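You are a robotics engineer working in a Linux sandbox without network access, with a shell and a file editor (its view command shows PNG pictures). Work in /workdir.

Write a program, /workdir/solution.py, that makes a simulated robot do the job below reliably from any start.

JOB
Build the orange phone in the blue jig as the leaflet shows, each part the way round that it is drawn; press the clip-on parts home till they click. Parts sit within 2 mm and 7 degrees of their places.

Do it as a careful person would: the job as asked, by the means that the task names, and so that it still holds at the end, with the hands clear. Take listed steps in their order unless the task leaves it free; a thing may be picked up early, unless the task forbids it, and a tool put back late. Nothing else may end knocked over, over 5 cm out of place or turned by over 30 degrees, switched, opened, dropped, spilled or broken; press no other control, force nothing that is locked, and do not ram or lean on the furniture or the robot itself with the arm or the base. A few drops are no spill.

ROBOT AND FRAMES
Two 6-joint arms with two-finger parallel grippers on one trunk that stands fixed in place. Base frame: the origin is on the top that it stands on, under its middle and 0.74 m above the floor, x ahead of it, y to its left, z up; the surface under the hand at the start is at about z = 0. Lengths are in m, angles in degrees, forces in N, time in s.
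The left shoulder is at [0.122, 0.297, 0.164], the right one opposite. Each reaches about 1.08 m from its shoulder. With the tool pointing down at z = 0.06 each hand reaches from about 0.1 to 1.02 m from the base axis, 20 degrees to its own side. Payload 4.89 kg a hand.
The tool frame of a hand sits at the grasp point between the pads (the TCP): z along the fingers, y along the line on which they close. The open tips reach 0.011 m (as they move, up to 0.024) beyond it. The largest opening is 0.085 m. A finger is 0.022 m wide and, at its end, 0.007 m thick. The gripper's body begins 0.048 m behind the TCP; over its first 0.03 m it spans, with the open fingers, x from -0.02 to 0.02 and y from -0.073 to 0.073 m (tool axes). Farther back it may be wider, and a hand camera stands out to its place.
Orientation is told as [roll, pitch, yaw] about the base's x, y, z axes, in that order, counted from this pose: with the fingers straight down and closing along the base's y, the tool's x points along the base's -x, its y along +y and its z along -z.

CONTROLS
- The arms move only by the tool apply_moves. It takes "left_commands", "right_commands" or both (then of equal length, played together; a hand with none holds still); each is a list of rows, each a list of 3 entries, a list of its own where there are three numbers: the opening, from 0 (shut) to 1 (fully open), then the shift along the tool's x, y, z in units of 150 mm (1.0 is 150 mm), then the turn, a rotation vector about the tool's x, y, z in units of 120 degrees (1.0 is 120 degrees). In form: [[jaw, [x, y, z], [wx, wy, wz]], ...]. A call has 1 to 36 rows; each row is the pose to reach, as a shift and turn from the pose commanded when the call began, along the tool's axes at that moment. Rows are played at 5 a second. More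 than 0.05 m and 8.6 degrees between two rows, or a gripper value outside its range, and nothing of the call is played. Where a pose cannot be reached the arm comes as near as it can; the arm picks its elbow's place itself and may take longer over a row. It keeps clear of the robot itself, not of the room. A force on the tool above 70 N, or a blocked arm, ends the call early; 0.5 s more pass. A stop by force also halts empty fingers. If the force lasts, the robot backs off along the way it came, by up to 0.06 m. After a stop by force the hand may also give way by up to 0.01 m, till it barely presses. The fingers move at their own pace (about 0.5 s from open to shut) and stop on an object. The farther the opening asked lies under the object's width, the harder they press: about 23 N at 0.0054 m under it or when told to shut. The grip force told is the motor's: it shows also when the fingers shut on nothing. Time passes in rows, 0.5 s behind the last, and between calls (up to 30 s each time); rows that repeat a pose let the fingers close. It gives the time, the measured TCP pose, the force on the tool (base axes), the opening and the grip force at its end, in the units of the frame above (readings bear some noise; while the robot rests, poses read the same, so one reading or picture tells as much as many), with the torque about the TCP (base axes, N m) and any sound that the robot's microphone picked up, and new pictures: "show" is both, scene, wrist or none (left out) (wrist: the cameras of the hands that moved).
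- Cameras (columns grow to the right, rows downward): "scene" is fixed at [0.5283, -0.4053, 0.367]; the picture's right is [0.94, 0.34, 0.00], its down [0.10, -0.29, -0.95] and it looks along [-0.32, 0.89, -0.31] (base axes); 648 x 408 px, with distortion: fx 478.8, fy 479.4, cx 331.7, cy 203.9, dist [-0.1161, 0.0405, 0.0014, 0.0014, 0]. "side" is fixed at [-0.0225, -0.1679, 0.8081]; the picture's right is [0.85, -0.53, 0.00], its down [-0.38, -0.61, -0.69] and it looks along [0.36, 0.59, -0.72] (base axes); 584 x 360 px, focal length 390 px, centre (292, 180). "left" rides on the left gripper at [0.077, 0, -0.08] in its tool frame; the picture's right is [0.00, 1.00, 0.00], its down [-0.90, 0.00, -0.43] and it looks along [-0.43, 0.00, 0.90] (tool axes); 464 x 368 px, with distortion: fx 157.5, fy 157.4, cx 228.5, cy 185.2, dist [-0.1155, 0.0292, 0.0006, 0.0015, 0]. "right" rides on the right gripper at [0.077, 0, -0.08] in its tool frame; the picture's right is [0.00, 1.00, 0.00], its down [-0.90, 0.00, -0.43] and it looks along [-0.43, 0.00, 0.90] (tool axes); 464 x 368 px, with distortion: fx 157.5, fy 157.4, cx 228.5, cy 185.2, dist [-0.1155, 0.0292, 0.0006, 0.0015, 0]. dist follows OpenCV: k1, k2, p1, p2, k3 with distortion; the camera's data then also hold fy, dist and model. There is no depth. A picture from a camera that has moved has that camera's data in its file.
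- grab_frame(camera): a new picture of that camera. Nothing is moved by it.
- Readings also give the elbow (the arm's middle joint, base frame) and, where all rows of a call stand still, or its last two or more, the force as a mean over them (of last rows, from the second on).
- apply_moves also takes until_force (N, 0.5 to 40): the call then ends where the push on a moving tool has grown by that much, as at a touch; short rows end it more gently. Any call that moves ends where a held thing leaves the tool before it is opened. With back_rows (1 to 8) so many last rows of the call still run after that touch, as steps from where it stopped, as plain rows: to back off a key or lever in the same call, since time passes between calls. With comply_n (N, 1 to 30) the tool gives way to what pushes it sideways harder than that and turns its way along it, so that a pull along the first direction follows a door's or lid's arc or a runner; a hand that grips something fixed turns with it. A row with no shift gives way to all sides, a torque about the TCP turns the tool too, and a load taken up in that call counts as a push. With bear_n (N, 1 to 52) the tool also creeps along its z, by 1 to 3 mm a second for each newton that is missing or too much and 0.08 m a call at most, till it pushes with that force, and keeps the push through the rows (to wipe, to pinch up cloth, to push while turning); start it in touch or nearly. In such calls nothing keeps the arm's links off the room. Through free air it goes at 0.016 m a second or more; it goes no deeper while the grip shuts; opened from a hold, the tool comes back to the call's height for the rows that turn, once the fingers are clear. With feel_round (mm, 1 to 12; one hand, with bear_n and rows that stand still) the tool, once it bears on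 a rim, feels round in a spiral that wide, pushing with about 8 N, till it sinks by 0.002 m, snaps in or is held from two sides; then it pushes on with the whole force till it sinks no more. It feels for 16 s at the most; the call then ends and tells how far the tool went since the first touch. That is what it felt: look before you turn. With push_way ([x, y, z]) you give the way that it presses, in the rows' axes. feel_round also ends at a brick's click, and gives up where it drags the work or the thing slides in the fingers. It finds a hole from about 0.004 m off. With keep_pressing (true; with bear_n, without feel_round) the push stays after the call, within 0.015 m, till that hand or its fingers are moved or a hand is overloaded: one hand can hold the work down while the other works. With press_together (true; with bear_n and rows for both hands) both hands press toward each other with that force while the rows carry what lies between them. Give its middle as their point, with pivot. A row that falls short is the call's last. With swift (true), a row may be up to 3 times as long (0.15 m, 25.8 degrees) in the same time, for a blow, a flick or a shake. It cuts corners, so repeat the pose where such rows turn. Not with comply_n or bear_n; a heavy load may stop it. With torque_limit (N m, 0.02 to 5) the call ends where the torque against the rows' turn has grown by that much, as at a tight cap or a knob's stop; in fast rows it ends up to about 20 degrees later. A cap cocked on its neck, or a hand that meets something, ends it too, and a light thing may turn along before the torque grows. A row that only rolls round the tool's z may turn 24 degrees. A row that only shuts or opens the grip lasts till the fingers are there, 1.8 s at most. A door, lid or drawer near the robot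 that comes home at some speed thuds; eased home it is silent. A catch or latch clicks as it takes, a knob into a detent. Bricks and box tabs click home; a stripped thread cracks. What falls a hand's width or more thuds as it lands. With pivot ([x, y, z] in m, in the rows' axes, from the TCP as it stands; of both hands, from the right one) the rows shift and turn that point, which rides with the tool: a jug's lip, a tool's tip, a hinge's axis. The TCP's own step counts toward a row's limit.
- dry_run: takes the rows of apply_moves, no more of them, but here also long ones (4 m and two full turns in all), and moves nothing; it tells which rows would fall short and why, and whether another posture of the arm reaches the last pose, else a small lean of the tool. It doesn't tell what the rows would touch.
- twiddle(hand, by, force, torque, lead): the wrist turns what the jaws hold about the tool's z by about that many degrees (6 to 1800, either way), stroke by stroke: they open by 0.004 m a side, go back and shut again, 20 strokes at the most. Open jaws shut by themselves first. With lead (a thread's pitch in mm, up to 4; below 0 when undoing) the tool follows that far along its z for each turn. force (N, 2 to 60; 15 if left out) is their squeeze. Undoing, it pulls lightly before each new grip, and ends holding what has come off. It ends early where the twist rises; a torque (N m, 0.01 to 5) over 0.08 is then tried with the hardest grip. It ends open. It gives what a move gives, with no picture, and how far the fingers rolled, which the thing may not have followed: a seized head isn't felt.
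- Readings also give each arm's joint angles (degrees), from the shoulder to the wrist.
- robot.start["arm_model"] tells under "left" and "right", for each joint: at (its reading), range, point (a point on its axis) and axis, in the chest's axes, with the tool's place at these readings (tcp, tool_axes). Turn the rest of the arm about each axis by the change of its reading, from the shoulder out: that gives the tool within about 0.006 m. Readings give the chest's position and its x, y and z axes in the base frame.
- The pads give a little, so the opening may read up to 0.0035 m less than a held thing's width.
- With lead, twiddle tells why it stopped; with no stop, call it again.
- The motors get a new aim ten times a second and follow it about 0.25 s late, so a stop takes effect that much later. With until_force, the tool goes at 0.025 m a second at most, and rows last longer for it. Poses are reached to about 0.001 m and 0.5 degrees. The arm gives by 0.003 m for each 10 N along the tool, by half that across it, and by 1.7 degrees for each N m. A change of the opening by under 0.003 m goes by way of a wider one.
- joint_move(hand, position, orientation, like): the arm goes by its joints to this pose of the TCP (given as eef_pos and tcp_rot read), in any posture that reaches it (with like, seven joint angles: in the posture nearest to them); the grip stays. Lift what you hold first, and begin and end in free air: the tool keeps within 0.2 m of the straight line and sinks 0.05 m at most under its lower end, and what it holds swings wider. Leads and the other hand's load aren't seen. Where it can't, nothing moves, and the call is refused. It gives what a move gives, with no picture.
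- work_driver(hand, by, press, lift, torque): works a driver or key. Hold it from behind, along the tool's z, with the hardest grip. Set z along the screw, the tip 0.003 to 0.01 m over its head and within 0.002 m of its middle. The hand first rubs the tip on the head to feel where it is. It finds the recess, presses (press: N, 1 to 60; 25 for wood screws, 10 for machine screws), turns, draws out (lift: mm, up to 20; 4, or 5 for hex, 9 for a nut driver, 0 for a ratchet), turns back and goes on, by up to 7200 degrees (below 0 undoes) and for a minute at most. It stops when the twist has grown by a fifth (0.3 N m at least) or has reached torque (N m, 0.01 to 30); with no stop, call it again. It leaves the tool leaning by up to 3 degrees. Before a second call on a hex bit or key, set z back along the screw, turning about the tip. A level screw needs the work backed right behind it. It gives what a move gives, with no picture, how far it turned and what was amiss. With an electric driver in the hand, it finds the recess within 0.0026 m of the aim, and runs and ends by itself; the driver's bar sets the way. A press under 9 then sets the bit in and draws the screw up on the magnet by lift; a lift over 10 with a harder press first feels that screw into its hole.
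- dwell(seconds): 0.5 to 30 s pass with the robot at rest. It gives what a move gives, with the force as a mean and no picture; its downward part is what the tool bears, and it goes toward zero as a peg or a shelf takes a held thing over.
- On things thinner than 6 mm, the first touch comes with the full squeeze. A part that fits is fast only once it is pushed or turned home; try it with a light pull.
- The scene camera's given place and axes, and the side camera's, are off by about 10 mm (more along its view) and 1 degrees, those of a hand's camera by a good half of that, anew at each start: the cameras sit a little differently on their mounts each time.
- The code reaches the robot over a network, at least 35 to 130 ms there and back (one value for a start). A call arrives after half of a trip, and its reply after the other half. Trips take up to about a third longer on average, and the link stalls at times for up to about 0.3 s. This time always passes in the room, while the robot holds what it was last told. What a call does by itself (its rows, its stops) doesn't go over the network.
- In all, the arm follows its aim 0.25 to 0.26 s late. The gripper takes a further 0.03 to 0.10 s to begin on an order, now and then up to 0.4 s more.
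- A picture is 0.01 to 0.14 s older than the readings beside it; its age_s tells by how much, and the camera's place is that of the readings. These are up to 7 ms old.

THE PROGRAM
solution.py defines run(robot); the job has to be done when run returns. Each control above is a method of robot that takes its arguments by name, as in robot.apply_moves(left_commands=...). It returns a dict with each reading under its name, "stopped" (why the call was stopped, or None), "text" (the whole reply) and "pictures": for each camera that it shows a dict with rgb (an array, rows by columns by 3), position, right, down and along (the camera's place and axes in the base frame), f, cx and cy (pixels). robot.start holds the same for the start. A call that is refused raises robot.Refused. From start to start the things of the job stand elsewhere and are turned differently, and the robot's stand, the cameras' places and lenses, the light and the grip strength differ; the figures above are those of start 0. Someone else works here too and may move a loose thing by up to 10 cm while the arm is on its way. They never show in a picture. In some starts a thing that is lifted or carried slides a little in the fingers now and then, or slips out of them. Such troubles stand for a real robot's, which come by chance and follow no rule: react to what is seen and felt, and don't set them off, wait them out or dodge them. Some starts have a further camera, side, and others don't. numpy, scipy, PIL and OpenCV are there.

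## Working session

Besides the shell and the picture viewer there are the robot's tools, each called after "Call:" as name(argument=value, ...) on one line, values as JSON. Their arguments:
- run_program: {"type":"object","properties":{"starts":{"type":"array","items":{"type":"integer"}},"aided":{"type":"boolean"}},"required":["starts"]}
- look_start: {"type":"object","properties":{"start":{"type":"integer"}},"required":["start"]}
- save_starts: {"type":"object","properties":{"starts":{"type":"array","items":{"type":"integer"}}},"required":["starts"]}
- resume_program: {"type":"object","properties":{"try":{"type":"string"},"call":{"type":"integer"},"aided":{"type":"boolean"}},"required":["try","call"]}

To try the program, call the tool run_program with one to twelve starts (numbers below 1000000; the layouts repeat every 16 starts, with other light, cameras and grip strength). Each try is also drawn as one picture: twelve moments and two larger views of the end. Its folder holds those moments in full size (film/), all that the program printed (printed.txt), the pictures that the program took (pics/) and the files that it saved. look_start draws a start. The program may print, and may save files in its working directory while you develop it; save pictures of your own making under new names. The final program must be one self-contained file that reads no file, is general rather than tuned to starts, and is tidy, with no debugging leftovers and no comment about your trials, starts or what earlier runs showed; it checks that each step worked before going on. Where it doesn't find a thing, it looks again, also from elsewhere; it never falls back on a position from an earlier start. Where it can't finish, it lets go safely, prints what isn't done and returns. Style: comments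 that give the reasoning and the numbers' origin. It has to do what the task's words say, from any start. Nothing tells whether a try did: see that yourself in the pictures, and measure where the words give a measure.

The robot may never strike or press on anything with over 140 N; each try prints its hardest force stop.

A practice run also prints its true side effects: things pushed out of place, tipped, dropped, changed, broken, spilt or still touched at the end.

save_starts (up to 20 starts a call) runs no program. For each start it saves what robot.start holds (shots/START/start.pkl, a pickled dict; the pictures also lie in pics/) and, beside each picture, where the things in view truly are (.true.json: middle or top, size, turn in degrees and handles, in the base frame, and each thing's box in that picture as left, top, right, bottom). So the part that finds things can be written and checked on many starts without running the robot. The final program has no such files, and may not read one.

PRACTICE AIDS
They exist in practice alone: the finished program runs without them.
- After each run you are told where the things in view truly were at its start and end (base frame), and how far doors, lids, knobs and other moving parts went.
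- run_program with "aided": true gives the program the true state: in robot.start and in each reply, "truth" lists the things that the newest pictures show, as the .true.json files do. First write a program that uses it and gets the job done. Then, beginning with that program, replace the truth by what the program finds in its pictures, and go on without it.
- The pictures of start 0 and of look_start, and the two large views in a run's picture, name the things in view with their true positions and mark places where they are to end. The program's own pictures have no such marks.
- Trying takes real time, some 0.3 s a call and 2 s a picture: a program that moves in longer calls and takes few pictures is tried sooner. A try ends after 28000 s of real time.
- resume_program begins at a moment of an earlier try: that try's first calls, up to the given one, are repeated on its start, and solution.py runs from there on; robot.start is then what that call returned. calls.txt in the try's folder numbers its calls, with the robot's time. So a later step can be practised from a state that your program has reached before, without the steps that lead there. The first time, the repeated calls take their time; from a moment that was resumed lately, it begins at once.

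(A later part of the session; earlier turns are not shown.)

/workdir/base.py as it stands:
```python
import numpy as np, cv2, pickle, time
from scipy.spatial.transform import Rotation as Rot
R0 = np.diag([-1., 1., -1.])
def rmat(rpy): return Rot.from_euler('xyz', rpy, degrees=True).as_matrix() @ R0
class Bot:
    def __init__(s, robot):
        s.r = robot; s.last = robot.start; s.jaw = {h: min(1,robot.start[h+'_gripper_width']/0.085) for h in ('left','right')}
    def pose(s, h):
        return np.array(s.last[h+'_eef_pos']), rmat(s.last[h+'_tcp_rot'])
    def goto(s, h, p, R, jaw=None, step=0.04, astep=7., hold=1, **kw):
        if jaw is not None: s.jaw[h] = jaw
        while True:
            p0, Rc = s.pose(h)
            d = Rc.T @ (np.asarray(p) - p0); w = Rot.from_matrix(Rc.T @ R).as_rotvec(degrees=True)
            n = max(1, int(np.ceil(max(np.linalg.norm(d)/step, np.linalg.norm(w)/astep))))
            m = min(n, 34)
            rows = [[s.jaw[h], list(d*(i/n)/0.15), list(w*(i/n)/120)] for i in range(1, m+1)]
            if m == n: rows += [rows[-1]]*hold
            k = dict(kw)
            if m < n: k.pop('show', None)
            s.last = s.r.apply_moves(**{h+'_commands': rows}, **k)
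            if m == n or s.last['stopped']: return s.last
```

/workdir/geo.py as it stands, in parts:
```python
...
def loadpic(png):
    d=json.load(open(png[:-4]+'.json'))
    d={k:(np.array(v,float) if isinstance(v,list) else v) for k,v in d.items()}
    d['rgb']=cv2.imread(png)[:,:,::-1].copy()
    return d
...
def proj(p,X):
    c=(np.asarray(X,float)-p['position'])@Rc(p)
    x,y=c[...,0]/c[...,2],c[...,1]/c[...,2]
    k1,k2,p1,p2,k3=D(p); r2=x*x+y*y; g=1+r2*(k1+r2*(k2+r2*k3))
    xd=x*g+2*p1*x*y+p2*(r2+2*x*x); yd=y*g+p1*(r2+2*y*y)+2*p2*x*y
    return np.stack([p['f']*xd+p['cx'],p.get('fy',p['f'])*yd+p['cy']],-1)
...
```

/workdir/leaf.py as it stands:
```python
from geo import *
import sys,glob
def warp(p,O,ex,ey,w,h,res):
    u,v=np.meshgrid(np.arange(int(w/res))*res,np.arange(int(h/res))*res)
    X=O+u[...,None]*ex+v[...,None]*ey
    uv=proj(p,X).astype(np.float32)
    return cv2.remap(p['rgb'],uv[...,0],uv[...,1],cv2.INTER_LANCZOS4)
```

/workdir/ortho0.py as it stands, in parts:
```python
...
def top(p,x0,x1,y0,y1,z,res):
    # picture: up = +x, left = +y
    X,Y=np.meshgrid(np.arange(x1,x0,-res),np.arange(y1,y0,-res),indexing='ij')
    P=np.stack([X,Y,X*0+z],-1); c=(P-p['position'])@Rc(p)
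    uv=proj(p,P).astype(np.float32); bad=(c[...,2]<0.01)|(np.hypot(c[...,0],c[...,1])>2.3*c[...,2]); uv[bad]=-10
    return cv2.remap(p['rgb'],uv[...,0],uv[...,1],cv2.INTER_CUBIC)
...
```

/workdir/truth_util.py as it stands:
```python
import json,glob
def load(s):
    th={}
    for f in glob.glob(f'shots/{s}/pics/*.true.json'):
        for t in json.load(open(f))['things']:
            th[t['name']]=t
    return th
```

```bash
cd /workdir; cat > ba0.py <<'E'
from ortho0 import *
from scipy.spatial.transform import Rotation as Rot
from scipy.optimize import least_squares
from base import rmat
L=pickle.load(open('runs/005_start9/log.pkl','rb'))[:12]
ims=[];obs=[]
J=np.array([0.333,-0.067])
S0=np.array([[J[0]+a*0.047,J[1]+b*0.091,0.009] for a in(-1,1) for b in (-1,1)])
for i,(t,h,r) in enumerate(L):
    p=r['pictures']['right']
    R=rmat(r['right_tcp_rot']); 
    if i<3: print(R.T@(p['position']-r['right_eef_pos']), (R.T@Rc(p)).round(4).ravel())
    res=0.0002
    for k,s in enumerate(S0):
        im=top(p,s[0]-.015,s[0]+.015,s[1]-.015,s[1]+.015,s[2],res)[:150,:150]
        g=im[...,0].astype(np.float32); m=(g>70).astype(np.uint8); m=cv2.morphologyEx(m,cv2.MORPH_CLOSE,np.ones((9,9)))
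        n,lab,st,c=cv2.connectedComponentsWithStats(m)
        ok=[j for j in range(1,n) if 400<st[j,4]<1300 and st[j,2]<45 and st[j,3]<45 and st[j,0]>0 and st[j,1]>0 and st[j,0]+st[j,2]<150 and st[j,1]+st[j,3]<150]
        if len(ok)==1:
            u,v=c[ok[0]]; X=np.array([s[0]+.015-v*res,s[1]+.015-u*res,s[2]]); obs.append((i,k,proj(p,X)))
    ims.append(top(p,0.26,0.41,-0.19,0.055,0.009,0.0005))
cv2.imwrite('v/a.png',np.vstack([np.hstack(ims[k:k+4]) for k in (0,4,8)])[:,:,::-1])
print(len(obs))
def cam(p,x):
    q=dict(p); R=Rc(p); q['position']=p['position']+R@x[:3]*1e-3; R=R@Rot.from_rotvec(x[3:6],degrees=True).as_matrix(); q['right'],q['down'],q['along']=R.T; return q
def f(x):
    return np.concatenate([proj(cam(L[i][2]['pictures']['right'],x),S0[k]+x[6:].reshape(4,3)[k]*1e-3)-uv for i,k,uv in obs])
s=least_squares(f,np.zeros(18),loss='soft_l1',f_scale=0.3)
print(s.x[:6].round(2)); print((S0*1000+s.x[6:].reshape(4,3)).round(2)); e=f(s.x).reshape(-1,2); print(e.std())
for i in range(12): print(i,[(k,tuple(e[j].round(2).tolist())) for j,(ii,k,_) in enumerate(obs) if ii==i])
E
python3 ba0.py
```

```text
[ 0.0774 -0.0001 -0.0795] [ 4.000e-04 -9.023e-01 -4.310e-01  1.000e+00  1.000e-04  7.000e-04
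 -5.000e-04 -4.310e-01  9.023e-01]
[ 0.07684307  0.00033311 -0.07956533] [ 7.000e-04 -9.027e-01 -4.304e-01  9.999e-01  9.000e-04 -5.000e-04
  9.000e-04 -4.304e-01  9.027e-01]
[ 0.0767295   0.00034103 -0.0794662 ] [ 1.300e-03 -9.031e-01 -4.296e-01  1.000e+00  1.800e-03 -9.000e-04
  1.700e-03 -4.296e-01  9.031e-01]
39
[ 3.42 -8.44  2.32 -0.17 -0.04 -0.36]
[[ 282.87 -156.46    8.17]
 [ 282.45   25.29    8.73]
 [ 376.82 -156.07    8.56]
 [ 376.29   25.79    8.54]]
0.15443328755692065
0 [(0, (0.18, -0.27)), (1, (-0.08, 0.03)), (2, (0.08, 0.11)), (3, (0.14, -0.05))]
1 [(0, (-0.2, -0.51)), (1, (-0.03, -0.07)), (2, (-0.23, -0.4)), (3, (0.04, -0.09))]
2 [(0, (-0.24, 0.22)), (2, (0.02, 0.03))]
3 [(1, (-0.26, 0.07)), (2, (-0.38, 0.22)), (3, (-0.03, 0.07))]
4 [(0, (-0.19, 0.08)), (2, (0.13, -0.07))]
5 [(0, (0.16, -0.21)), (1, (0.18, -0.05)), (2, (0.1, -0.08)), (3, (0.14, -0.08))]
6 [(0, (0.25, -0.16)), (1, (0.03, 0.01)), (2, (0.09, 0.01)), (3, (-0.17, -0.11))]
7 [(0, (0.26, 0.11)), (1, (0.24, 0.1)), (2, (0.09, 0.04)), (3, (0.13, 0.15))]
8 [(2, (0.03, 0.0)), (3, (0.04, 0.13))]
9 [(0, (-0.2, 0.11)), (2, (0.06, 0.25)), (3, (-0.05, 0.13))]
10 [(0, (-0.07, -0.11)), (1, (-0.05, -0.1)), (2, (-0.16, 0.0)), (3, (0.03, 0.15))]
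11 [(1, (0.0, -0.02)), (2, (0.08, 0.01)), (3, (0.07, 0.06))]
```

```bash
cd /workdir; cat base.py > solution.py; cat >> solution.py <<'E'
def run(robot):
    b = Bot(robot); log=[]
    b.goto('left', [0.45,0.29,0.42], rmat([0,0,0]))
    P,R=b.pose('right'); R=rmat([0,0,0]); C=robot.start['pictures']['right']['position'].copy()
    def mv(d,hold=1,n=None,tag=''):
        nonlocal P,C
        d=np.array(d)/1000; n=n or max(1,int(np.ceil(np.linalg.norm(d)/0.03)))
        rows=[[1,list(R.T@d*(i/n)/0.15),[0,0,0]] for i in range(1,n+1)]
        r=robot.apply_moves(right_commands=rows+[rows[-1]]*hold,show='wrist'); P=P+d; C=C+d
        p=r['pictures']['right']
        print(d*1000,'tcp',((r['right_eef_pos']-P)*1000).round(1),'cam',((p['position']-C)*1000).round(1),p['along'],p['right'][0])
        log.append((P,r))
    mv([-200,0,0]); mv([-20,150,-225])
    mv([0,0,0],10); 
    for d in ([0,20,0],[0,-20,0],[20,0,0],[-20,0,0],[0,0,20],[0,0,-20]): mv(d)
    for ax in range(3):
        for sg in (1,-1):
            for i in range(3):
                d=np.zeros(3); d[ax]=sg*0.4; mv(d)
    pickle.dump(log,open('log.pkl','wb'))
E
```

```text
(no output)
```

Call:
run_program(starts=[9])

```text
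start 9: the program ran to its end; ended at 34 s after 28 calls; force stops 0; side effects: none; picture: runs/007_start9/film.png
truly, at the start (base frame, m): phone frame middle [0.18, 0.311, 0.017], turned -87.0 degrees; earpiece middle [0.335, -0.345, 0.016], turned -91.0 degrees; selfie camera middle [0.459, -0.344, 0.016], turned -91.0 degrees; headphone jack middle [0.273, -0.345, 0.016], turned -90.0 degrees; loudspeaker middle [0.273, -0.283, 0.016], turned -86.0 degrees; vibration motor middle [0.397, -0.282, 0.015], turned -88.0 degrees; green main board middle [0.185, 0.184, 0.015], turned -86.0 degrees; blue port board middle [0.282, 0.143, 0.015], turned -92.0 degrees; teal battery middle [0.273, 0.353, 0.016], turned -84.0 degrees; fingerprint reader middle [0.397, -0.344, 0.015], turned -92.0 degrees; main camera middle [0.272, -0.221, 0.016], turned -91.0 degrees; wide camera middle [0.458, -0.22, 0.016], turned -88.0 degrees; square shield middle [0.334, -0.221, 0.015], turned -92.0 degrees; copper shield middle [0.459, -0.282, 0.015], turned -93.0 degrees; card reader middle [0.147, -0.117, 0.002], turned 81.0 degrees; orange link strip middle [0.376, 0.172, 0.013], turned -85.0 degrees
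truly, at the end (base frame, m): phone frame middle [0.18, 0.311, 0.017], turned -87.0 degrees; earpiece middle [0.335, -0.345, 0.016], turned -91.0 degrees; selfie camera middle [0.459, -0.344, 0.016], turned -91.0 degrees; headphone jack middle [0.273, -0.345, 0.016], turned -90.0 degrees; loudspeaker middle [0.273, -0.283, 0.016], turned -86.0 degrees; vibration motor middle [0.397, -0.282, 0.015], turned -88.0 degrees; green main board middle [0.185, 0.184, 0.015], turned -86.0 degrees; blue port board middle [0.282, 0.143, 0.015], turned -92.0 degrees; teal battery middle [0.273, 0.353, 0.016], turned -84.0 degrees; fingerprint reader middle [0.397, -0.344, 0.015], turned -92.0 degrees; main camera middle [0.272, -0.221, 0.016], turned -91.0 degrees; wide camera middle [0.458, -0.22, 0.016], turned -88.0 degrees; square shield middle [0.334, -0.221, 0.015], turned -92.0 degrees; copper shield middle [0.459, -0.282, 0.015], turned -93.0 degrees; card reader middle [0.147, -0.117, 0.002], turned 81.0 degrees; orange link strip middle [0.376, 0.172, 0.013], turned -85.0 degrees

[0. 0. 0.] tcp [-0.6 -1.1 -0.5] cam [-0.1 -0.6 -0.6] [ 4.307e-01  6.000e-04 -9.025e-01] -0.0003
[ 0. 20.  0.] tcp [-1.8 -0.4 -0.6] cam [-1.8  0.  -0.2] [ 4.311e-01 -1.000e-04 -9.023e-01] -0.0001
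[  0. -20.   0.] tcp [-1.4  0.4 -0.7] cam [-1.4  1.  -0.7] [ 0.4308  0.0011 -0.9024] -0.0002
[20.  0.  0.] tcp [-1.4  0.7  0. ] cam [-1.2  0.9 -0.1] [ 4.304e-01  6.000e-04 -9.027e-01] -0.0002
[-20.   0.   0.] tcp [ 0.1 -0.4 -0.3] cam [ 0.5  0.  -0.4] [ 4.312e-01  6.000e-04 -9.022e-01] -0.0004
[ 0.  0. 20.] tcp [-0.2 -0.3 -1. ] cam [-0.1  0.2 -1. ] [ 4.308e-01  7.000e-04 -9.024e-01] -0.0001
[  0.   0. -20.] tcp [-1.4  0.2 -1.3] cam [-0.9  0.6 -1.3] [ 4.305e-01  5.000e-04 -9.026e-01] -0.0004
[0.4 0.  0. ] tcp [-1.6  0.2  0. ] cam [-1.2  0.5  0.2] [ 4.309e-01  5.000e-04 -9.024e-01] -0.0002
[0.4 0.  0. ] tcp [-1.   0.1 -0.2] cam [-0.6  0.7 -0.1] [ 4.308e-01  4.000e-04 -9.025e-01] -0.0002
[0.4 0.  0. ] tcp [-0.4 -0.1 -0.3] cam [ 0.   0.4 -0.2] [ 4.308e-01  7.000e-04 -9.025e-01] -0.0003
[-0.4  0.   0. ] tcp [-0.1 -0.1 -0.3] cam [ 0.3  0.4 -0.2] [ 4.308e-01  7.000e-04 -9.025e-01] -0.0003
[-0.4  0.   0. ] tcp [ 0.   0.  -0.3] cam [ 0.   0.3 -0.3] [ 4.310e-01  7.000e-04 -9.024e-01] -0.0003
[-0.4  0.   0. ] tcp [ 0.4  0.  -0.3] cam [ 0.5  0.3 -0.3] [ 4.309e-01  6.000e-04 -9.024e-01] -0.0003
[0.  0.4 0. ] tcp [ 0.4 -0.4 -0.3] cam [ 0.4 -0.1 -0.3] [ 4.309e-01  6.000e-04 -9.024e-01] -0.0003
[0.  0.4 0. ] tcp [ 0.4 -0.8 -0.3] cam [ 0.5 -0.5 -0.3] [ 4.309e-01  6.000e-04 -9.024e-01] -0.0003
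[0.  0.4 0. ] tcp [ 0.3 -0.1 -0.3] cam [ 0.6  0.2 -0.2] [ 4.312e-01  5.000e-04 -9.023e-01] -0.0005
[ 0.  -0.4  0. ] tcp [-0.7  0.2 -0.4] cam [-0.3  0.8 -0.5] [ 4.312e-01  5.000e-04 -9.022e-01] -0.0003
[ 0.  -0.4  0. ] tcp [ 0.5  0.3 -0.3] cam [ 0.3  1.  -0.4] [ 4.311e-01  5.000e-04 -9.023e-01] -0.0003
[ 0.  -0.4  0. ] tcp [ 0.2  0.5 -1.1] cam [ 0.4  0.7 -1. ] [ 4.312e-01  5.000e-04 -9.023e-01] -0.0003
[0.  0.  0.4] tcp [ 0.2  0.5 -1.5] cam [ 0.4  0.7 -1.3] [ 4.312e-01  5.000e-04 -9.023e-01] -0.0003
[0.  0.  0.4] tcp [ 0.2  0.5 -1.9] cam [ 0.4  0.7 -1.8] [ 4.312e-01  6.000e-04 -9.023e-01] -0.0003
[0.  0.  0.4] tcp [ 0.3  0.1 -1.3] cam [ 0.5  0.6 -1.2] [ 4.312e-01  5.000e-04 -9.023e-01] -0.0002
[ 0.   0.  -0.4] tcp [ 0.3  0.1 -0.9] cam [ 0.5  0.6 -0.8] [ 4.311e-01  4.000e-04 -9.023e-01] -0.0002
[ 0.   0.  -0.4] tcp [ 0.4  0.1 -1. ] cam [ 0.5  0.6 -0.9] [ 4.311e-01  4.000e-04 -9.023e-01] -0.0002
[ 0.   0.  -0.4] tcp [ 0.4  0.1 -0.6] cam [ 0.5  0.6 -0.5] [ 4.311e-01  4.000e-04 -9.023e-01] -0.0002
```

```bash
cd /workdir; head -8 runs/007_start9/printed.txt; python3 -c "
from ortho0 import *
L=pickle.load(open('runs/007_start9/log.pkl','rb'))
def g(i): return top(L[i][1]['pictures']['right'],0.27,0.40,-0.17,0.03,0.012,0.0002).astype(np.float32).mean(2)
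a=g(1)
for i in range(2,len(L)):
    w=np.eye(2,3,dtype=np.float32); cv2.findTransformECC(a[20:-20,20:-20],g(i)[20:-20,20:-20],w,cv2.MOTION_TRANSLATION); print(i,(w[:,2]*0.2).round(2),end='; ')
"
```

```text
[-200.    0.    0.] tcp [-1.3 -1.  -1.4] cam [-1.4 -0.5 -1.3] [ 4.321e-01  5.000e-04 -9.018e-01] 0.0
[ -20.  150. -225.] tcp [-0.7 -1.  -0.6] cam [-0.1 -0.5 -0.6] [ 4.304e-01 -1.000e-04 -9.026e-01] -0.0002
[0. 0. 0.] tcp [-0.6 -1.1 -0.5] cam [-0.1 -0.6 -0.6] [ 4.307e-01  6.000e-04 -9.025e-01] -0.0003
[ 0. 20.  0.] tcp [-1.8 -0.4 -0.6] cam [-1.8  0.  -0.2] [ 4.311e-01 -1.000e-04 -9.023e-01] -0.0001
[  0. -20.   0.] tcp [-1.4  0.4 -0.7] cam [-1.4  1.  -0.7] [ 0.4308  0.0011 -0.9024] -0.0002
[20.  0.  0.] tcp [-1.4  0.7  0. ] cam [-1.2  0.9 -0.1] [ 4.304e-01  6.000e-04 -9.027e-01] -0.0002
[-20.   0.   0.] tcp [ 0.1 -0.4 -0.3] cam [ 0.5  0.  -0.4] [ 4.312e-01  6.000e-04 -9.022e-01] -0.0004
[ 0.  0. 20.] tcp [-0.2 -0.3 -1. ] cam [-0.1  0.2 -1. ] [ 4.308e-01  7.000e-04 -9.024e-01] -0.0001
2 [-0.04  0.02]; 3 [2.1  0.15]; 4 [0.02 0.22]; 5 [0.26 0.89]; 6 [0.18 0.01]; 7 [0.14 0.23]; 8 [0.17 0.13]; 9 [0.23 0.11]; 10 [-0.06  0.12]; 11 [0.07 0.19]; 12 [0.06 0.25]; 13 [0.15 0.31]; 14 [0.17 0.23]; 15 [0.16 0.31]; 16 [0.17 0.23]; 17 [0.14 0.22]; 18 [ 0.02 -0.04]; 19 [0.11 0.5 ]; 20 [0.16 0.21]; 21 [0.16 0.23]; 22 [0.17 0.23]; 23 [0.28 0.12]; 24 [0.27 0.12]; 25 [0.28 0.17]; 26 [0.28 0.18]; 
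```

```bash
cd /workdir; cat base.py > solution.py; cat >> solution.py <<'E'
def run(robot):
    b = Bot(robot); log=[]
    b.goto('left', [0.45,0.29,0.42], rmat([0,0,0]))
    P,R=b.pose('right'); R=rmat([0,0,0])
    def mv(d,tag,hold=0,n=None,**kw):
        nonlocal P
        d=np.array(d)/1000; n=n or max(1,int(np.ceil(np.linalg.norm(d)/0.03)))
        rows=[[1,list(R.T@d*(i/n)/0.15),[0,0,0]] for i in range(1,n+1)]
        r=robot.apply_moves(right_commands=rows+[rows[-1]]*hold,**kw); P=P+d
        log.append((tag,d*1000,P*1000,np.array(r['right_eef_pos'])*1000,r['right_tcp_rot'],r['time_s'],r['right_joint angles'],r['right_force']))
    mv([-200,0,0],'a'); mv([-20,150,-200],'a',3)
    for i in range(40): mv([0.1,0,0],'x.1')
    for i in range(30): mv([0,0,-0.2],'z.2')
    for i in range(12): mv([0,0,5],'up5',1); mv([0,0,-5],'dn5',1)
    for i in range(12): mv([0,0,5],'up5',1); mv([0,0,-5],'dn5slow',1,n=10)
    for i in range(12): mv([0,0,5],'up5',1); mv([0,0,-5],'dn5uf',1,n=3,until_force=5)
    for i in range(12): mv([0,0,5],'up5',1); mv([0,0,-5],'dn5vslow',1,n=30)
    for i in range(12): mv([0,0,1],'up1',1); mv([0,0,-1],'dn1',1)
    pickle.dump(log,open('log.pkl','wb'))
E
```

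```text
(no output)
```

Call:
run_program(starts=[9])

```text
start 9: the program ran to its end; ended at 279 s after 193 calls; force stops 0; side effects: none; picture: runs/008_start9/film.png
truly, at the start (base frame, m): phone frame middle [0.18, 0.311, 0.017], turned -87.0 degrees; earpiece middle [0.335, -0.345, 0.016], turned -91.0 degrees; selfie camera middle [0.459, -0.344, 0.016], turned -91.0 degrees; headphone jack middle [0.273, -0.345, 0.016], turned -90.0 degrees; loudspeaker middle [0.273, -0.283, 0.016], turned -86.0 degrees; vibration motor middle [0.397, -0.282, 0.015], turned -88.0 degrees; green main board middle [0.185, 0.184, 0.015], turned -86.0 degrees; blue port board middle [0.282, 0.143, 0.015], turned -92.0 degrees; teal battery middle [0.273, 0.353, 0.016], turned -84.0 degrees; fingerprint reader middle [0.397, -0.344, 0.015], turned -92.0 degrees; main camera middle [0.272, -0.221, 0.016], turned -91.0 degrees; wide camera middle [0.458, -0.22, 0.016], turned -88.0 degrees; square shield middle [0.334, -0.221, 0.015], turned -92.0 degrees; copper shield middle [0.459, -0.282, 0.015], turned -93.0 degrees; card reader middle [0.147, -0.117, 0.002], turned 81.0 degrees; orange link strip middle [0.376, 0.172, 0.013], turned -85.0 degrees
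truly, at the end (base frame, m): phone frame middle [0.18, 0.311, 0.017], turned -87.0 degrees; earpiece middle [0.335, -0.345, 0.016], turned -91.0 degrees; selfie camera middle [0.459, -0.344, 0.016], turned -91.0 degrees; headphone jack middle [0.273, -0.345, 0.016], turned -90.0 degrees; loudspeaker middle [0.273, -0.283, 0.016], turned -86.0 degrees; vibration motor middle [0.397, -0.282, 0.015], turned -88.0 degrees; green main board middle [0.185, 0.184, 0.015], turned -86.0 degrees; blue port board middle [0.282, 0.143, 0.015], turned -92.0 degrees; teal battery middle [0.273, 0.353, 0.016], turned -84.0 degrees; fingerprint reader middle [0.397, -0.344, 0.015], turned -92.0 degrees; main camera middle [0.272, -0.221, 0.016], turned -91.0 degrees; wide camera middle [0.458, -0.22, 0.016], turned -88.0 degrees; square shield middle [0.334, -0.221, 0.015], turned -92.0 degrees; copper shield middle [0.459, -0.282, 0.015], turned -93.0 degrees; card reader middle [0.147, -0.117, 0.002], turned 81.0 degrees; orange link strip middle [0.376, 0.172, 0.013], turned -85.0 degrees
```

```bash
cd /workdir; python3 -c "
import pickle,numpy as np
np.set_printoptions(suppress=True,linewidth=200)
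L=pickle.load(open('runs/008_start9/log.pkl','rb'))
p0=L[1][2]
for t in ('x.1','z.2'):
    print(t)
    A=np.array([np.r_[l[2]-p0,l[3]-p0] for l in L if l[0]==t]); 
    last=None
    for a in A:
        if last is None or abs(a[3:]-last).max()>0.15: print(a.round(1))
        last=a[3:]
for t in ('up5','dn5','dn5slow','dn5uf','dn5vslow','up1','dn1'):
    E=np.array([l[3]-l[2] for l in L if l[0]==t]); print(t,E.mean(0).round(2),E.std(0).round(2)); 
    if t!='up5': print(E.T.round(1))
"
```

```text
x.1
[ 0.1  0.   0.  -1.1 -0.7 -1.1]
[ 0.2  0.   0.  -1.  -0.3 -1. ]
[ 0.3  0.   0.  -0.8  0.1 -1. ]
[0.4 0.  0.  0.3 0.1 0.1]
[ 0.6  0.   0.   0.   0.1 -1.2]
[0.7 0.  0.  0.1 0.1 0. ]
[ 0.8  0.   0.   0.1  0.1 -0.2]
[ 1.   0.   0.   1.   0.2 -0.1]
[ 1.4  0.   0.   1.7 -0.9 -0.4]
[ 1.5  0.   0.   1.5 -0.6 -0.4]
[ 1.7  0.   0.   1.6  0.3 -0.2]
[ 1.9  0.   0.   2.1  0.3 -0.7]
[ 2.   0.   0.   2.3  0.3 -1. ]
[ 2.1  0.   0.   3.1  0.4 -2. ]
[ 2.3  0.   0.   3.2  0.3 -0.9]
[2.8 0.  0.  3.2 0.4 0.2]
[ 2.9  0.   0.   4.3  0.3 -0.1]
[ 3.   0.   0.   4.   0.1 -1.3]
[3.1 0.  0.  3.3 0.3 0. ]
[ 3.2  0.   0.   3.1 -0.8 -0.1]
[ 3.4  0.   0.   3.1  0.2 -0.1]
[ 3.5  0.   0.   4.1 -0.1 -0.2]
z.2
[ 4.   0.  -0.2  4.1 -0.2 -0.3]
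[ 4.   0.  -0.8  3.3 -0.5 -1. ]
[ 4.   0.  -1.2  3.3 -0.4 -2.2]
[ 4.   0.  -1.4  3.2 -0.3 -1.5]
[ 4.   0.  -1.6  3.3 -0.4 -2.6]
[ 4.   0.  -1.8  4.2 -0.4 -2.7]
[ 4.   0.  -2.6  3.2 -0.5 -2.6]
[ 4.   0.  -3.2  3.3  0.  -3.1]
[ 4.   0.  -3.8  4.3  0.  -3.4]
[ 4.   0.  -4.2  4.3  0.1 -4.5]
[ 4.   0.  -4.4  4.1 -1.  -4.5]
[ 4.   0.  -4.6  4.4  0.  -4.3]
[ 4.   0.  -5.   4.3  0.1 -5.4]
[ 4.   0.  -5.4  4.4 -0.1 -6.6]
up5 [ 0.12 -0.35 -0.09] [0.69 0.58 0.64]
dn5 [-0.15 -0.47  0.13] [0.62 0.57 0.54]
[[ 0.6 -0.5  0.   1.  -0.3 -0.2 -1.1 -0.6  0.6 -1.1 -0.1 -0.1]
 [-0.1  0.   0.5 -0.7 -1.4 -1.4 -0.4 -0.7  0.4 -0.5 -0.6 -0.7]
 [-0.8  1.1  0.4 -0.5  0.  -0.3  0.5  0.3 -0.4  0.7  0.   0.6]]
dn5slow [ 0.   -0.26 -0.07] [0.35 0.43 0.69]
[[-0.3 -0.4 -0.8  0.1 -0.1 -0.1  0.1  0.3  0.2  0.3  0.5  0.2]
 [ 0.4 -0.2  0.  -0.2 -0.8 -0.6 -0.8 -0.3 -0.4 -0.5  0.7 -0.4]
 [ 1.  -0.1  0.8  0.6 -1.1  0.3 -0.4 -0.8 -0.2  0.4 -1.2 -0.2]]
dn5uf [ 0.38 -0.13  0.03] [0.48 0.49 0.64]
[[ 0.4  1.3  0.3  0.1  0.9  0.7  0.8  0.3 -0.1 -0.6  0.   0.4]
 [-0.7 -0.4 -0.4  0.3 -0.1  0.7  0.6 -0.3 -0.5 -0.4 -0.8  0.4]
 [ 0.1  0.5  0.6  0.3  0.   0.  -1.7  0.5  0.3  0.4  0.2 -0.9]]
dn5vslow [ 0.32  0.01 -0.12] [0.43 0.42 0.32]
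[[ 0.8  0.2 -0.1  0.2  0.5  0.6  0.  -0.1  0.8  1.1 -0.4  0.2]
 [-0.3  0.2  0.  -0.2  0.2  0.   0.7 -0.9  0.1 -0.5  0.3  0.5]
 [-0.6  0.   0.4  0.  -0.4 -0.4  0.2 -0.4  0.  -0.5  0.3 -0.1]]
up1 [ 0.7   0.51 -0.35] [0.4  0.31 0.58]
[[ 0.1  0.9  0.9  1.4  1.   1.2  1.   0.3  0.3  0.3  0.5  0.5]
 [ 0.5  0.4  0.4  1.5  0.4  0.5  0.4  0.3  0.3  0.3  0.6  0.5]
 [-0.2 -0.3 -0.3  0.9  0.7 -0.3 -0.4 -0.8 -0.8 -0.8 -1.  -0.9]]
dn1 [ 0.61  0.42 -0.02] [0.38 0.44 0.72]
[[ 0.1  0.9  0.9  1.1  1.2  1.1  0.3  0.3  0.3  0.4  0.4  0.3]
 [ 0.6  0.4  0.4  0.4  0.5  1.5  0.3  0.3  0.3 -0.6  0.4  0.5]
 [ 0.   0.7  0.7  0.8  0.7 -0.4  0.2  0.2  0.2 -1.  -1.3 -1.1]]
```

```bash
cd /workdir; cat base.py > solution.py; cat >> solution.py <<'E'
def run(robot):
    np.set_printoptions(suppress=True,linewidth=200)
    b = Bot(robot); log=[]
    b.goto('left', [0.45,0.29,0.42], rmat([0,0,0]))
    R=rmat([0,0,0])
    b.goto('right',[0.43,-0.15,0.28],R)
    b.goto('right',[0.44,-0.07,0.08],R)
    def still(n,tag,**kw):
        p0=b.pose('right')[0]; t0=b.last['time_s']
        r=b.last=robot.apply_moves(right_commands=[[b.jaw['right'],[0,0,0],[0,0,0]]]*n,**kw)
        print(tag,((r['right_eef_pos']-p0)*1000).round(1),'z',r['right_eef_pos'][2],r['right_force'],r['right_gripper_width'],r['stopped'],round(r['time_s']-t0,1))
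        return r
    for j in (1,0.8,0.7,0.6,0.5,0.4,0.3,0.2,0.15,0.1,0.05,0):
        b.goto('right',[0.44,-0.07,0.03],R,jaw=j,hold=3)
        r=still(8,'bear2 j%.2f'%j,bear_n=2)
        if j in (1,0.1): print(r['text'])
        r=still(5,'   bear8',bear_n=8)
        if j==0.1: still(5,'   bear20',bear_n=20); still(5,'   bear40',bear_n=40); still(5,'   rest'); b.last=robot.dwell(seconds=1); print(b.last['right_force'])
        p,_=b.pose('right'); b.goto('right',p+[0,0,0.02],R)
    b.goto('right',[0.44,-0.07,0.09],R)
    for i in range(8): still(1,'free',bear_n=1)
    b.goto('right',[0.44,-0.07,0.09],R)
    for j in (0.3,0.1,0.3,0.1,0.3,0.1): b.jaw['right']=j; still(2,'jaw')
E
```

```text
(no output)
```

Call:
run_program(starts=[9])

```text
start 9: the program ran to its end; ended at 103 s after 71 calls; force stops 0; side effects: none; picture: runs/009_start9/film.png
truly, at the start (base frame, m): phone frame middle [0.18, 0.311, 0.017], turned -87.0 degrees; earpiece middle [0.335, -0.345, 0.016], turned -91.0 degrees; selfie camera middle [0.459, -0.344, 0.016], turned -91.0 degrees; headphone jack middle [0.273, -0.345, 0.016], turned -90.0 degrees; loudspeaker middle [0.273, -0.283, 0.016], turned -86.0 degrees; vibration motor middle [0.397, -0.282, 0.015], turned -88.0 degrees; green main board middle [0.185, 0.184, 0.015], turned -86.0 degrees; blue port board middle [0.282, 0.143, 0.015], turned -92.0 degrees; teal battery middle [0.273, 0.353, 0.016], turned -84.0 degrees; fingerprint reader middle [0.397, -0.344, 0.015], turned -92.0 degrees; main camera middle [0.272, -0.221, 0.016], turned -91.0 degrees; wide camera middle [0.458, -0.22, 0.016], turned -88.0 degrees; square shield middle [0.334, -0.221, 0.015], turned -92.0 degrees; copper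 shield middle [0.459, -0.282, 0.015], turned -93.0 degrees; card reader middle [0.147, -0.117, 0.002], turned 81.0 degrees; orange link strip middle [0.376, 0.172, 0.013], turned -85.0 degrees
truly, at the end (base frame, m): phone frame middle [0.18, 0.311, 0.017], turned -87.0 degrees; earpiece middle [0.335, -0.345, 0.016], turned -91.0 degrees; selfie camera middle [0.459, -0.344, 0.016], turned -91.0 degrees; headphone jack middle [0.273, -0.345, 0.016], turned -90.0 degrees; loudspeaker middle [0.273, -0.283, 0.016], turned -86.0 degrees; vibration motor middle [0.397, -0.282, 0.015], turned -88.0 degrees; green main board middle [0.185, 0.184, 0.015], turned -86.0 degrees; blue port board middle [0.282, 0.143, 0.015], turned -92.0 degrees; teal battery middle [0.273, 0.353, 0.016], turned -84.0 degrees; fingerprint reader middle [0.397, -0.344, 0.015], turned -92.0 degrees; main camera middle [0.272, -0.221, 0.016], turned -91.0 degrees; wide camera middle [0.458, -0.22, 0.016], turned -88.0 degrees; square shield middle [0.334, -0.221, 0.015], turned -92.0 degrees; copper shield middle [0.459, -0.282, 0.015], turned -93.0 degrees; card reader middle [0.147, -0.117, 0.002], turned 81.0 degrees; orange link strip middle [0.376, 0.172, 0.013], turned -85.0 degrees
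68 None 1.6
bear2 j0.15 [ 0.1  0.1 -5.3] z 0.0244 [-0.7, 0.8, 0.3] 0.0128 None 2.2
   bear8 [0. 0. 0.] z 0.0244 [-1.7, -0.7, 7.9] 0.0128 None 1.6
bear2 j0.10 [ 0.2  0.2 -5.1] z 0.0244 [-1.0, -0.4, -0.6] 0.0075 None 2.2
time_s: 66.1
left_eef_pos: [0.4502, 0.2888, 0.4207]
left_tcp_rot: [0.0, 0.0, 0.0]
left_force: [-0.1, 0.2, -0.1]
left_mean force: [-0.08, 0.08, 0.1]
left_torque: [0.01, -0.02, -0.01]
left_gripper_width: 0.0852
left_gripper_force: 0.0
left_joint angles: [-0.4, -12.7, 0.0, 90.3, 77.6, 90.0, -0.4]
left_elbow: [-0.0338, 0.4101, 0.5774]
right_eef_pos: [0.4396, -0.0687, 0.0244]
right_tcp_rot: [0.0, 0.1, 0.0]
right_force: [-1.0, -0.4, -0.6]
right_mean force: [0.11, -0.02, 0.03]
right_torque: [-0.01, -0.01, -0.02]
right_gripper_width: 0.0075
right_gripper_force: 0.2
right_joint angles: [27.7, 19.8, 0.0, 119.5, 139.3, 90.0, 27.8]
right_elbow: [0.1821, -0.3456, 0.5636]
right joints allow a turn about the tool's z of: [140.0, -200.0]
chest position: [-0.0, -0.0001, 0.164]
chest axes: [[1.0, 0.0, 0.0], [0.0, 1.0, 0.0], [0.0, 0.0, 1.0]]
   bear8 [ 0.   0.  -0.1] z 0.0243 [-2.5, -1.8, 8.0] 0.0075 None 1.6
   bear20 [ 0.  -0.1  0. ] z 0.0243 [-4.2, 0.0, 17.8] 0.0075 None 1.6
   bear40 [ 0.   0.3 -0.1] z 0.0242 [-10.6, -2.3, 40.5] 0.0078 None 1.6
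   rest [0. 0. 0.] z 0.0242 [-11.2, -2.6, 41.3] 0.0078 None 1.6
[-9.2, -3.0, 42.0]
bear2 j0.05 [ 0.1  0.1 -5.3] z 0.0247 [-0.3, -0.6, 0.5] 0.0034 None 2.2
   bear8 [ 0.3  0.1 -0.6] z 0.0241 [-1.7, -0.3, 8.0] 0.0034 None 1.6
bear2 j0.00 [ 0.  -0.1 -5.1] z 0.0246 [-0.2, 0.3, 0.5] 0.0002 None 2.2
   bear8 [ 0.1 -0.1 -0.8] z 0.0238 [-2.9, -1.2, 8.0] 0.0002 None 1.6
free [ 0.   0.  -0.1] z 0.0928 [0.6, 0.3, 0.9] 0.0002 None 0.8
free [-0.1  0.1 -1.1] z 0.0917 [-0.3, 0.2, -0.2] 0.0002 None 0.8
free [0.1 0.1 0. ] z 0.0917 [0.3, 0.3, 0.0] 0.0002 None 0.8
free [-0.1  0.   0. ] z 0.0917 [-0.1, -0.1, 0.2] 0.0002 None 0.8
free [-0.1  0.  -1.3] z 0.0904 [0.3, -0.6, -0.9] 0.0002 None 0.8
free [0.1 0.1 0.1] z 0.0905 [0.1, 0.3, -0.6] 0.0002 None 0.8
free [-0.2 -0.1 -1. ] z 0.0895 [-0.7, -0.2, -0.1] 0.0002 None 0.8
free [0.  0.  0.1] z 0.0896 [0.6, 1.0, -0.6] 0.0002 None 0.8
jaw [ 0.  -0.1  0.4] z 0.09 [0.4, -0.3, -0.2] 0.0259 None 1.2
jaw [0. 0. 0.] z 0.09 [-1.5, 0.2, 1.0] 0.0078 None 1.2
jaw [ 0.   0.  -0.1] z 0.0899 [0.1, 0.0, -1.3] 0.0262 None 1.2
jaw [-0.1  0.   0. ] z 0.0899 [-0.6, -0.2, 0.5] 0.008 None 1.2
jaw [ 0.   0.  -0.1] z 0.0898 [0.8, 0.1, -0.3] 0.0262 None 1.2
jaw [0.  0.1 0. ] z 0.0898 [-1.1, 0.6, 0.0] 0.008 None 1.2
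```

```bash
cd /workdir; grep -v -E "^(left_|chest|right_(elbow|joint|tcp)|right joints)" runs/009_start9/printed.txt | head -42
```

```text
bear2 j1.00 [ 0.2  0.2 -5.3] z 0.0239 [-1.0, 0.4, 0.1] 0.0852 None 2.2
time_s: 9.4
right_eef_pos: [0.4406, -0.0697, 0.0239]
right_force: [-1.0, 0.4, 0.1]
right_mean force: [-0.07, 0.0, -0.02]
right_torque: [0.06, 0.01, -0.03]
right_gripper_width: 0.0852
right_gripper_force: 0.0
   bear8 [ -0.2   0.1 -12.9] z 0.011 [-1.5, 0.5, 3.1] 0.0852 None 1.6
bear2 j0.80 [ 0.4  0.1 -5.1] z 0.0245 [-0.2, -1.1, -0.2] 0.0677 None 2.2
   bear8 [-0.2 -0.1 -8.2] z 0.0163 [-0.8, 0.0, 7.9] 0.0689 None 1.6
bear2 j0.70 [ 0.  -0.6 -5.4] z 0.0243 [-0.7, -0.4, 0.8] 0.06 None 2.2
   bear8 [ 0.   0.5 -5.7] z 0.0186 [-1.6, 0.0, 7.6] 0.0609 None 2.1
bear2 j0.60 [ 0.   0.1 -5.2] z 0.0256 [-1.0, 0.2, 0.3] 0.0506 None 2.2
   bear8 [ 0.   0.4 -4.8] z 0.0208 [-2.9, -0.8, 7.2] 0.0512 None 1.6
bear2 j0.50 [ 1.1  0.  -5.9] z 0.0251 [-0.6, -0.1, 0.0] 0.043 None 2.2
   bear8 [-0.2  0.2 -3. ] z 0.0221 [-2.0, -0.9, 7.5] 0.0433 None 1.6
bear2 j0.40 [ 0.2 -0.3 -5.1] z 0.0246 [0.9, 0.3, 0.0] 0.0337 None 2.2
   bear8 [ 0.   0.2 -1.5] z 0.0231 [-2.8, 0.3, 9.4] 0.034 None 1.6
bear2 j0.30 [ 0.1  0.2 -6. ] z 0.0245 [-0.4, 0.4, -1.0] 0.0255 None 2.2
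   bear8 [ 0.2  0.2 -0.8] z 0.0237 [-1.7, -0.8, 8.0] 0.0261 None 1.6
bear2 j0.20 [ 0.1  0.1 -5.5] z 0.0241 [-0.2, -0.2, 2.7] 0.0168 None 2.2
   bear8 [0. 0. 0.] z 0.0241 [-2.1, -0.6, 8.0] 0.0168 None 1.6
bear2 j0.15 [ 0.1  0.1 -5.3] z 0.0244 [-0.7, 0.8, 0.3] 0.0128 None 2.2
   bear8 [0. 0. 0.] z 0.0244 [-1.7, -0.7, 7.9] 0.0128 None 1.6
bear2 j0.10 [ 0.2  0.2 -5.1] z 0.0244 [-1.0, -0.4, -0.6] 0.0075 None 2.2
time_s: 66.1
right_eef_pos: [0.4396, -0.0687, 0.0244]
right_force: [-1.0, -0.4, -0.6]
right_mean force: [0.11, -0.02, 0.03]
right_torque: [-0.01, -0.01, -0.02]
right_gripper_width: 0.0075
right_gripper_force: 0.2
   bear8 [ 0.   0.  -0.1] z 0.0243 [-2.5, -1.8, 8.0] 0.0075 None 1.6
   bear20 [ 0.  -0.1  0. ] z 0.0243 [-4.2, 0.0, 17.8] 0.0075 None 1.6
   bear40 [ 0.   0.3 -0.1] z 0.0242 [-10.6, -2.3, 40.5] 0.0078 None 1.6
   rest [0. 0. 0.] z 0.0242 [-11.2, -2.6, 41.3] 0.0078 None 1.6
[-9.2, -3.0, 42.0]
bear2 j0.05 [ 0.1  0.1 -5.3] z 0.0247 [-0.3, -0.6, 0.5] 0.0034 None 2.2
   bear8 [ 0.3  0.1 -0.6] z 0.0241 [-1.7, -0.3, 8.0] 0.0034 None 1.6
bear2 j0.00 [ 0.  -0.1 -5.1] z 0.0246 [-0.2, 0.3, 0.5] 0.0002 None 2.2
   bear8 [ 0.1 -0.1 -0.8] z 0.0238 [-2.9, -1.2, 8.0] 0.0002 None 1.6
```

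```bash
cd /workdir
python3 -c "
from leaf import *
out=[]
for s,c in ((0,'scene'),(5,'scene'),(13,'scene'),(14,'side'),(7,'side'),(15,'side')):
    p=loadpic(f'shots/{s}/pics/000_{c}.png')
    im=warp(p,np.array([-0.4,0,1.15]),np.array([1,0,0.]),np.array([0,0,-1.]),0.6,1.2,0.002).copy()
    for x in np.arange(0,300,50): cv2.line(im,(x,0),(x,600),(255,255,0) if x==200 else (120,120,120),1)
    for z in np.arange(25,600,50): cv2.line(im,(0,z),(300,z),(120,120,120),1)
    out.append(im)
a=np.hstack(out)
# gripper side view, start 0 right hand and start 13
o2=[]
for s,h,c,ax in ((0,'right','scene',0),(13,'right','scene',0),(5,'right','scene',0),(14,'right','side',0)):
    p=loadpic(f'shots/{s}/pics/000_{c}.png'); d=pickle.load(open(f'shots/{s}/start.pkl','rb')); T=np.array(d[h+'_eef_pos'])
    im=warp(p,T+[-0.15,0,0.2],np.array([1,0,0.]),np.array([0,0,-1.]),0.3,0.25,0.3/450)[:375,:450].copy()
    for x in np.arange(0,450,75): cv2.line(im,(x,0),(x,600),(255,255,0) if x==225 else (120,120,120),1)
    for z in np.arange(0,375,75): cv2.line(im,(0,z),(450,z),(255,255,0) if z==300 else (120,120,120),1)
    o2.append(im)
cv2.imwrite('v/a.png',np.vstack([a[:600,:1800],np.hstack(o2)])[:,:,::-1])
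"
```

```text
(no output)
```

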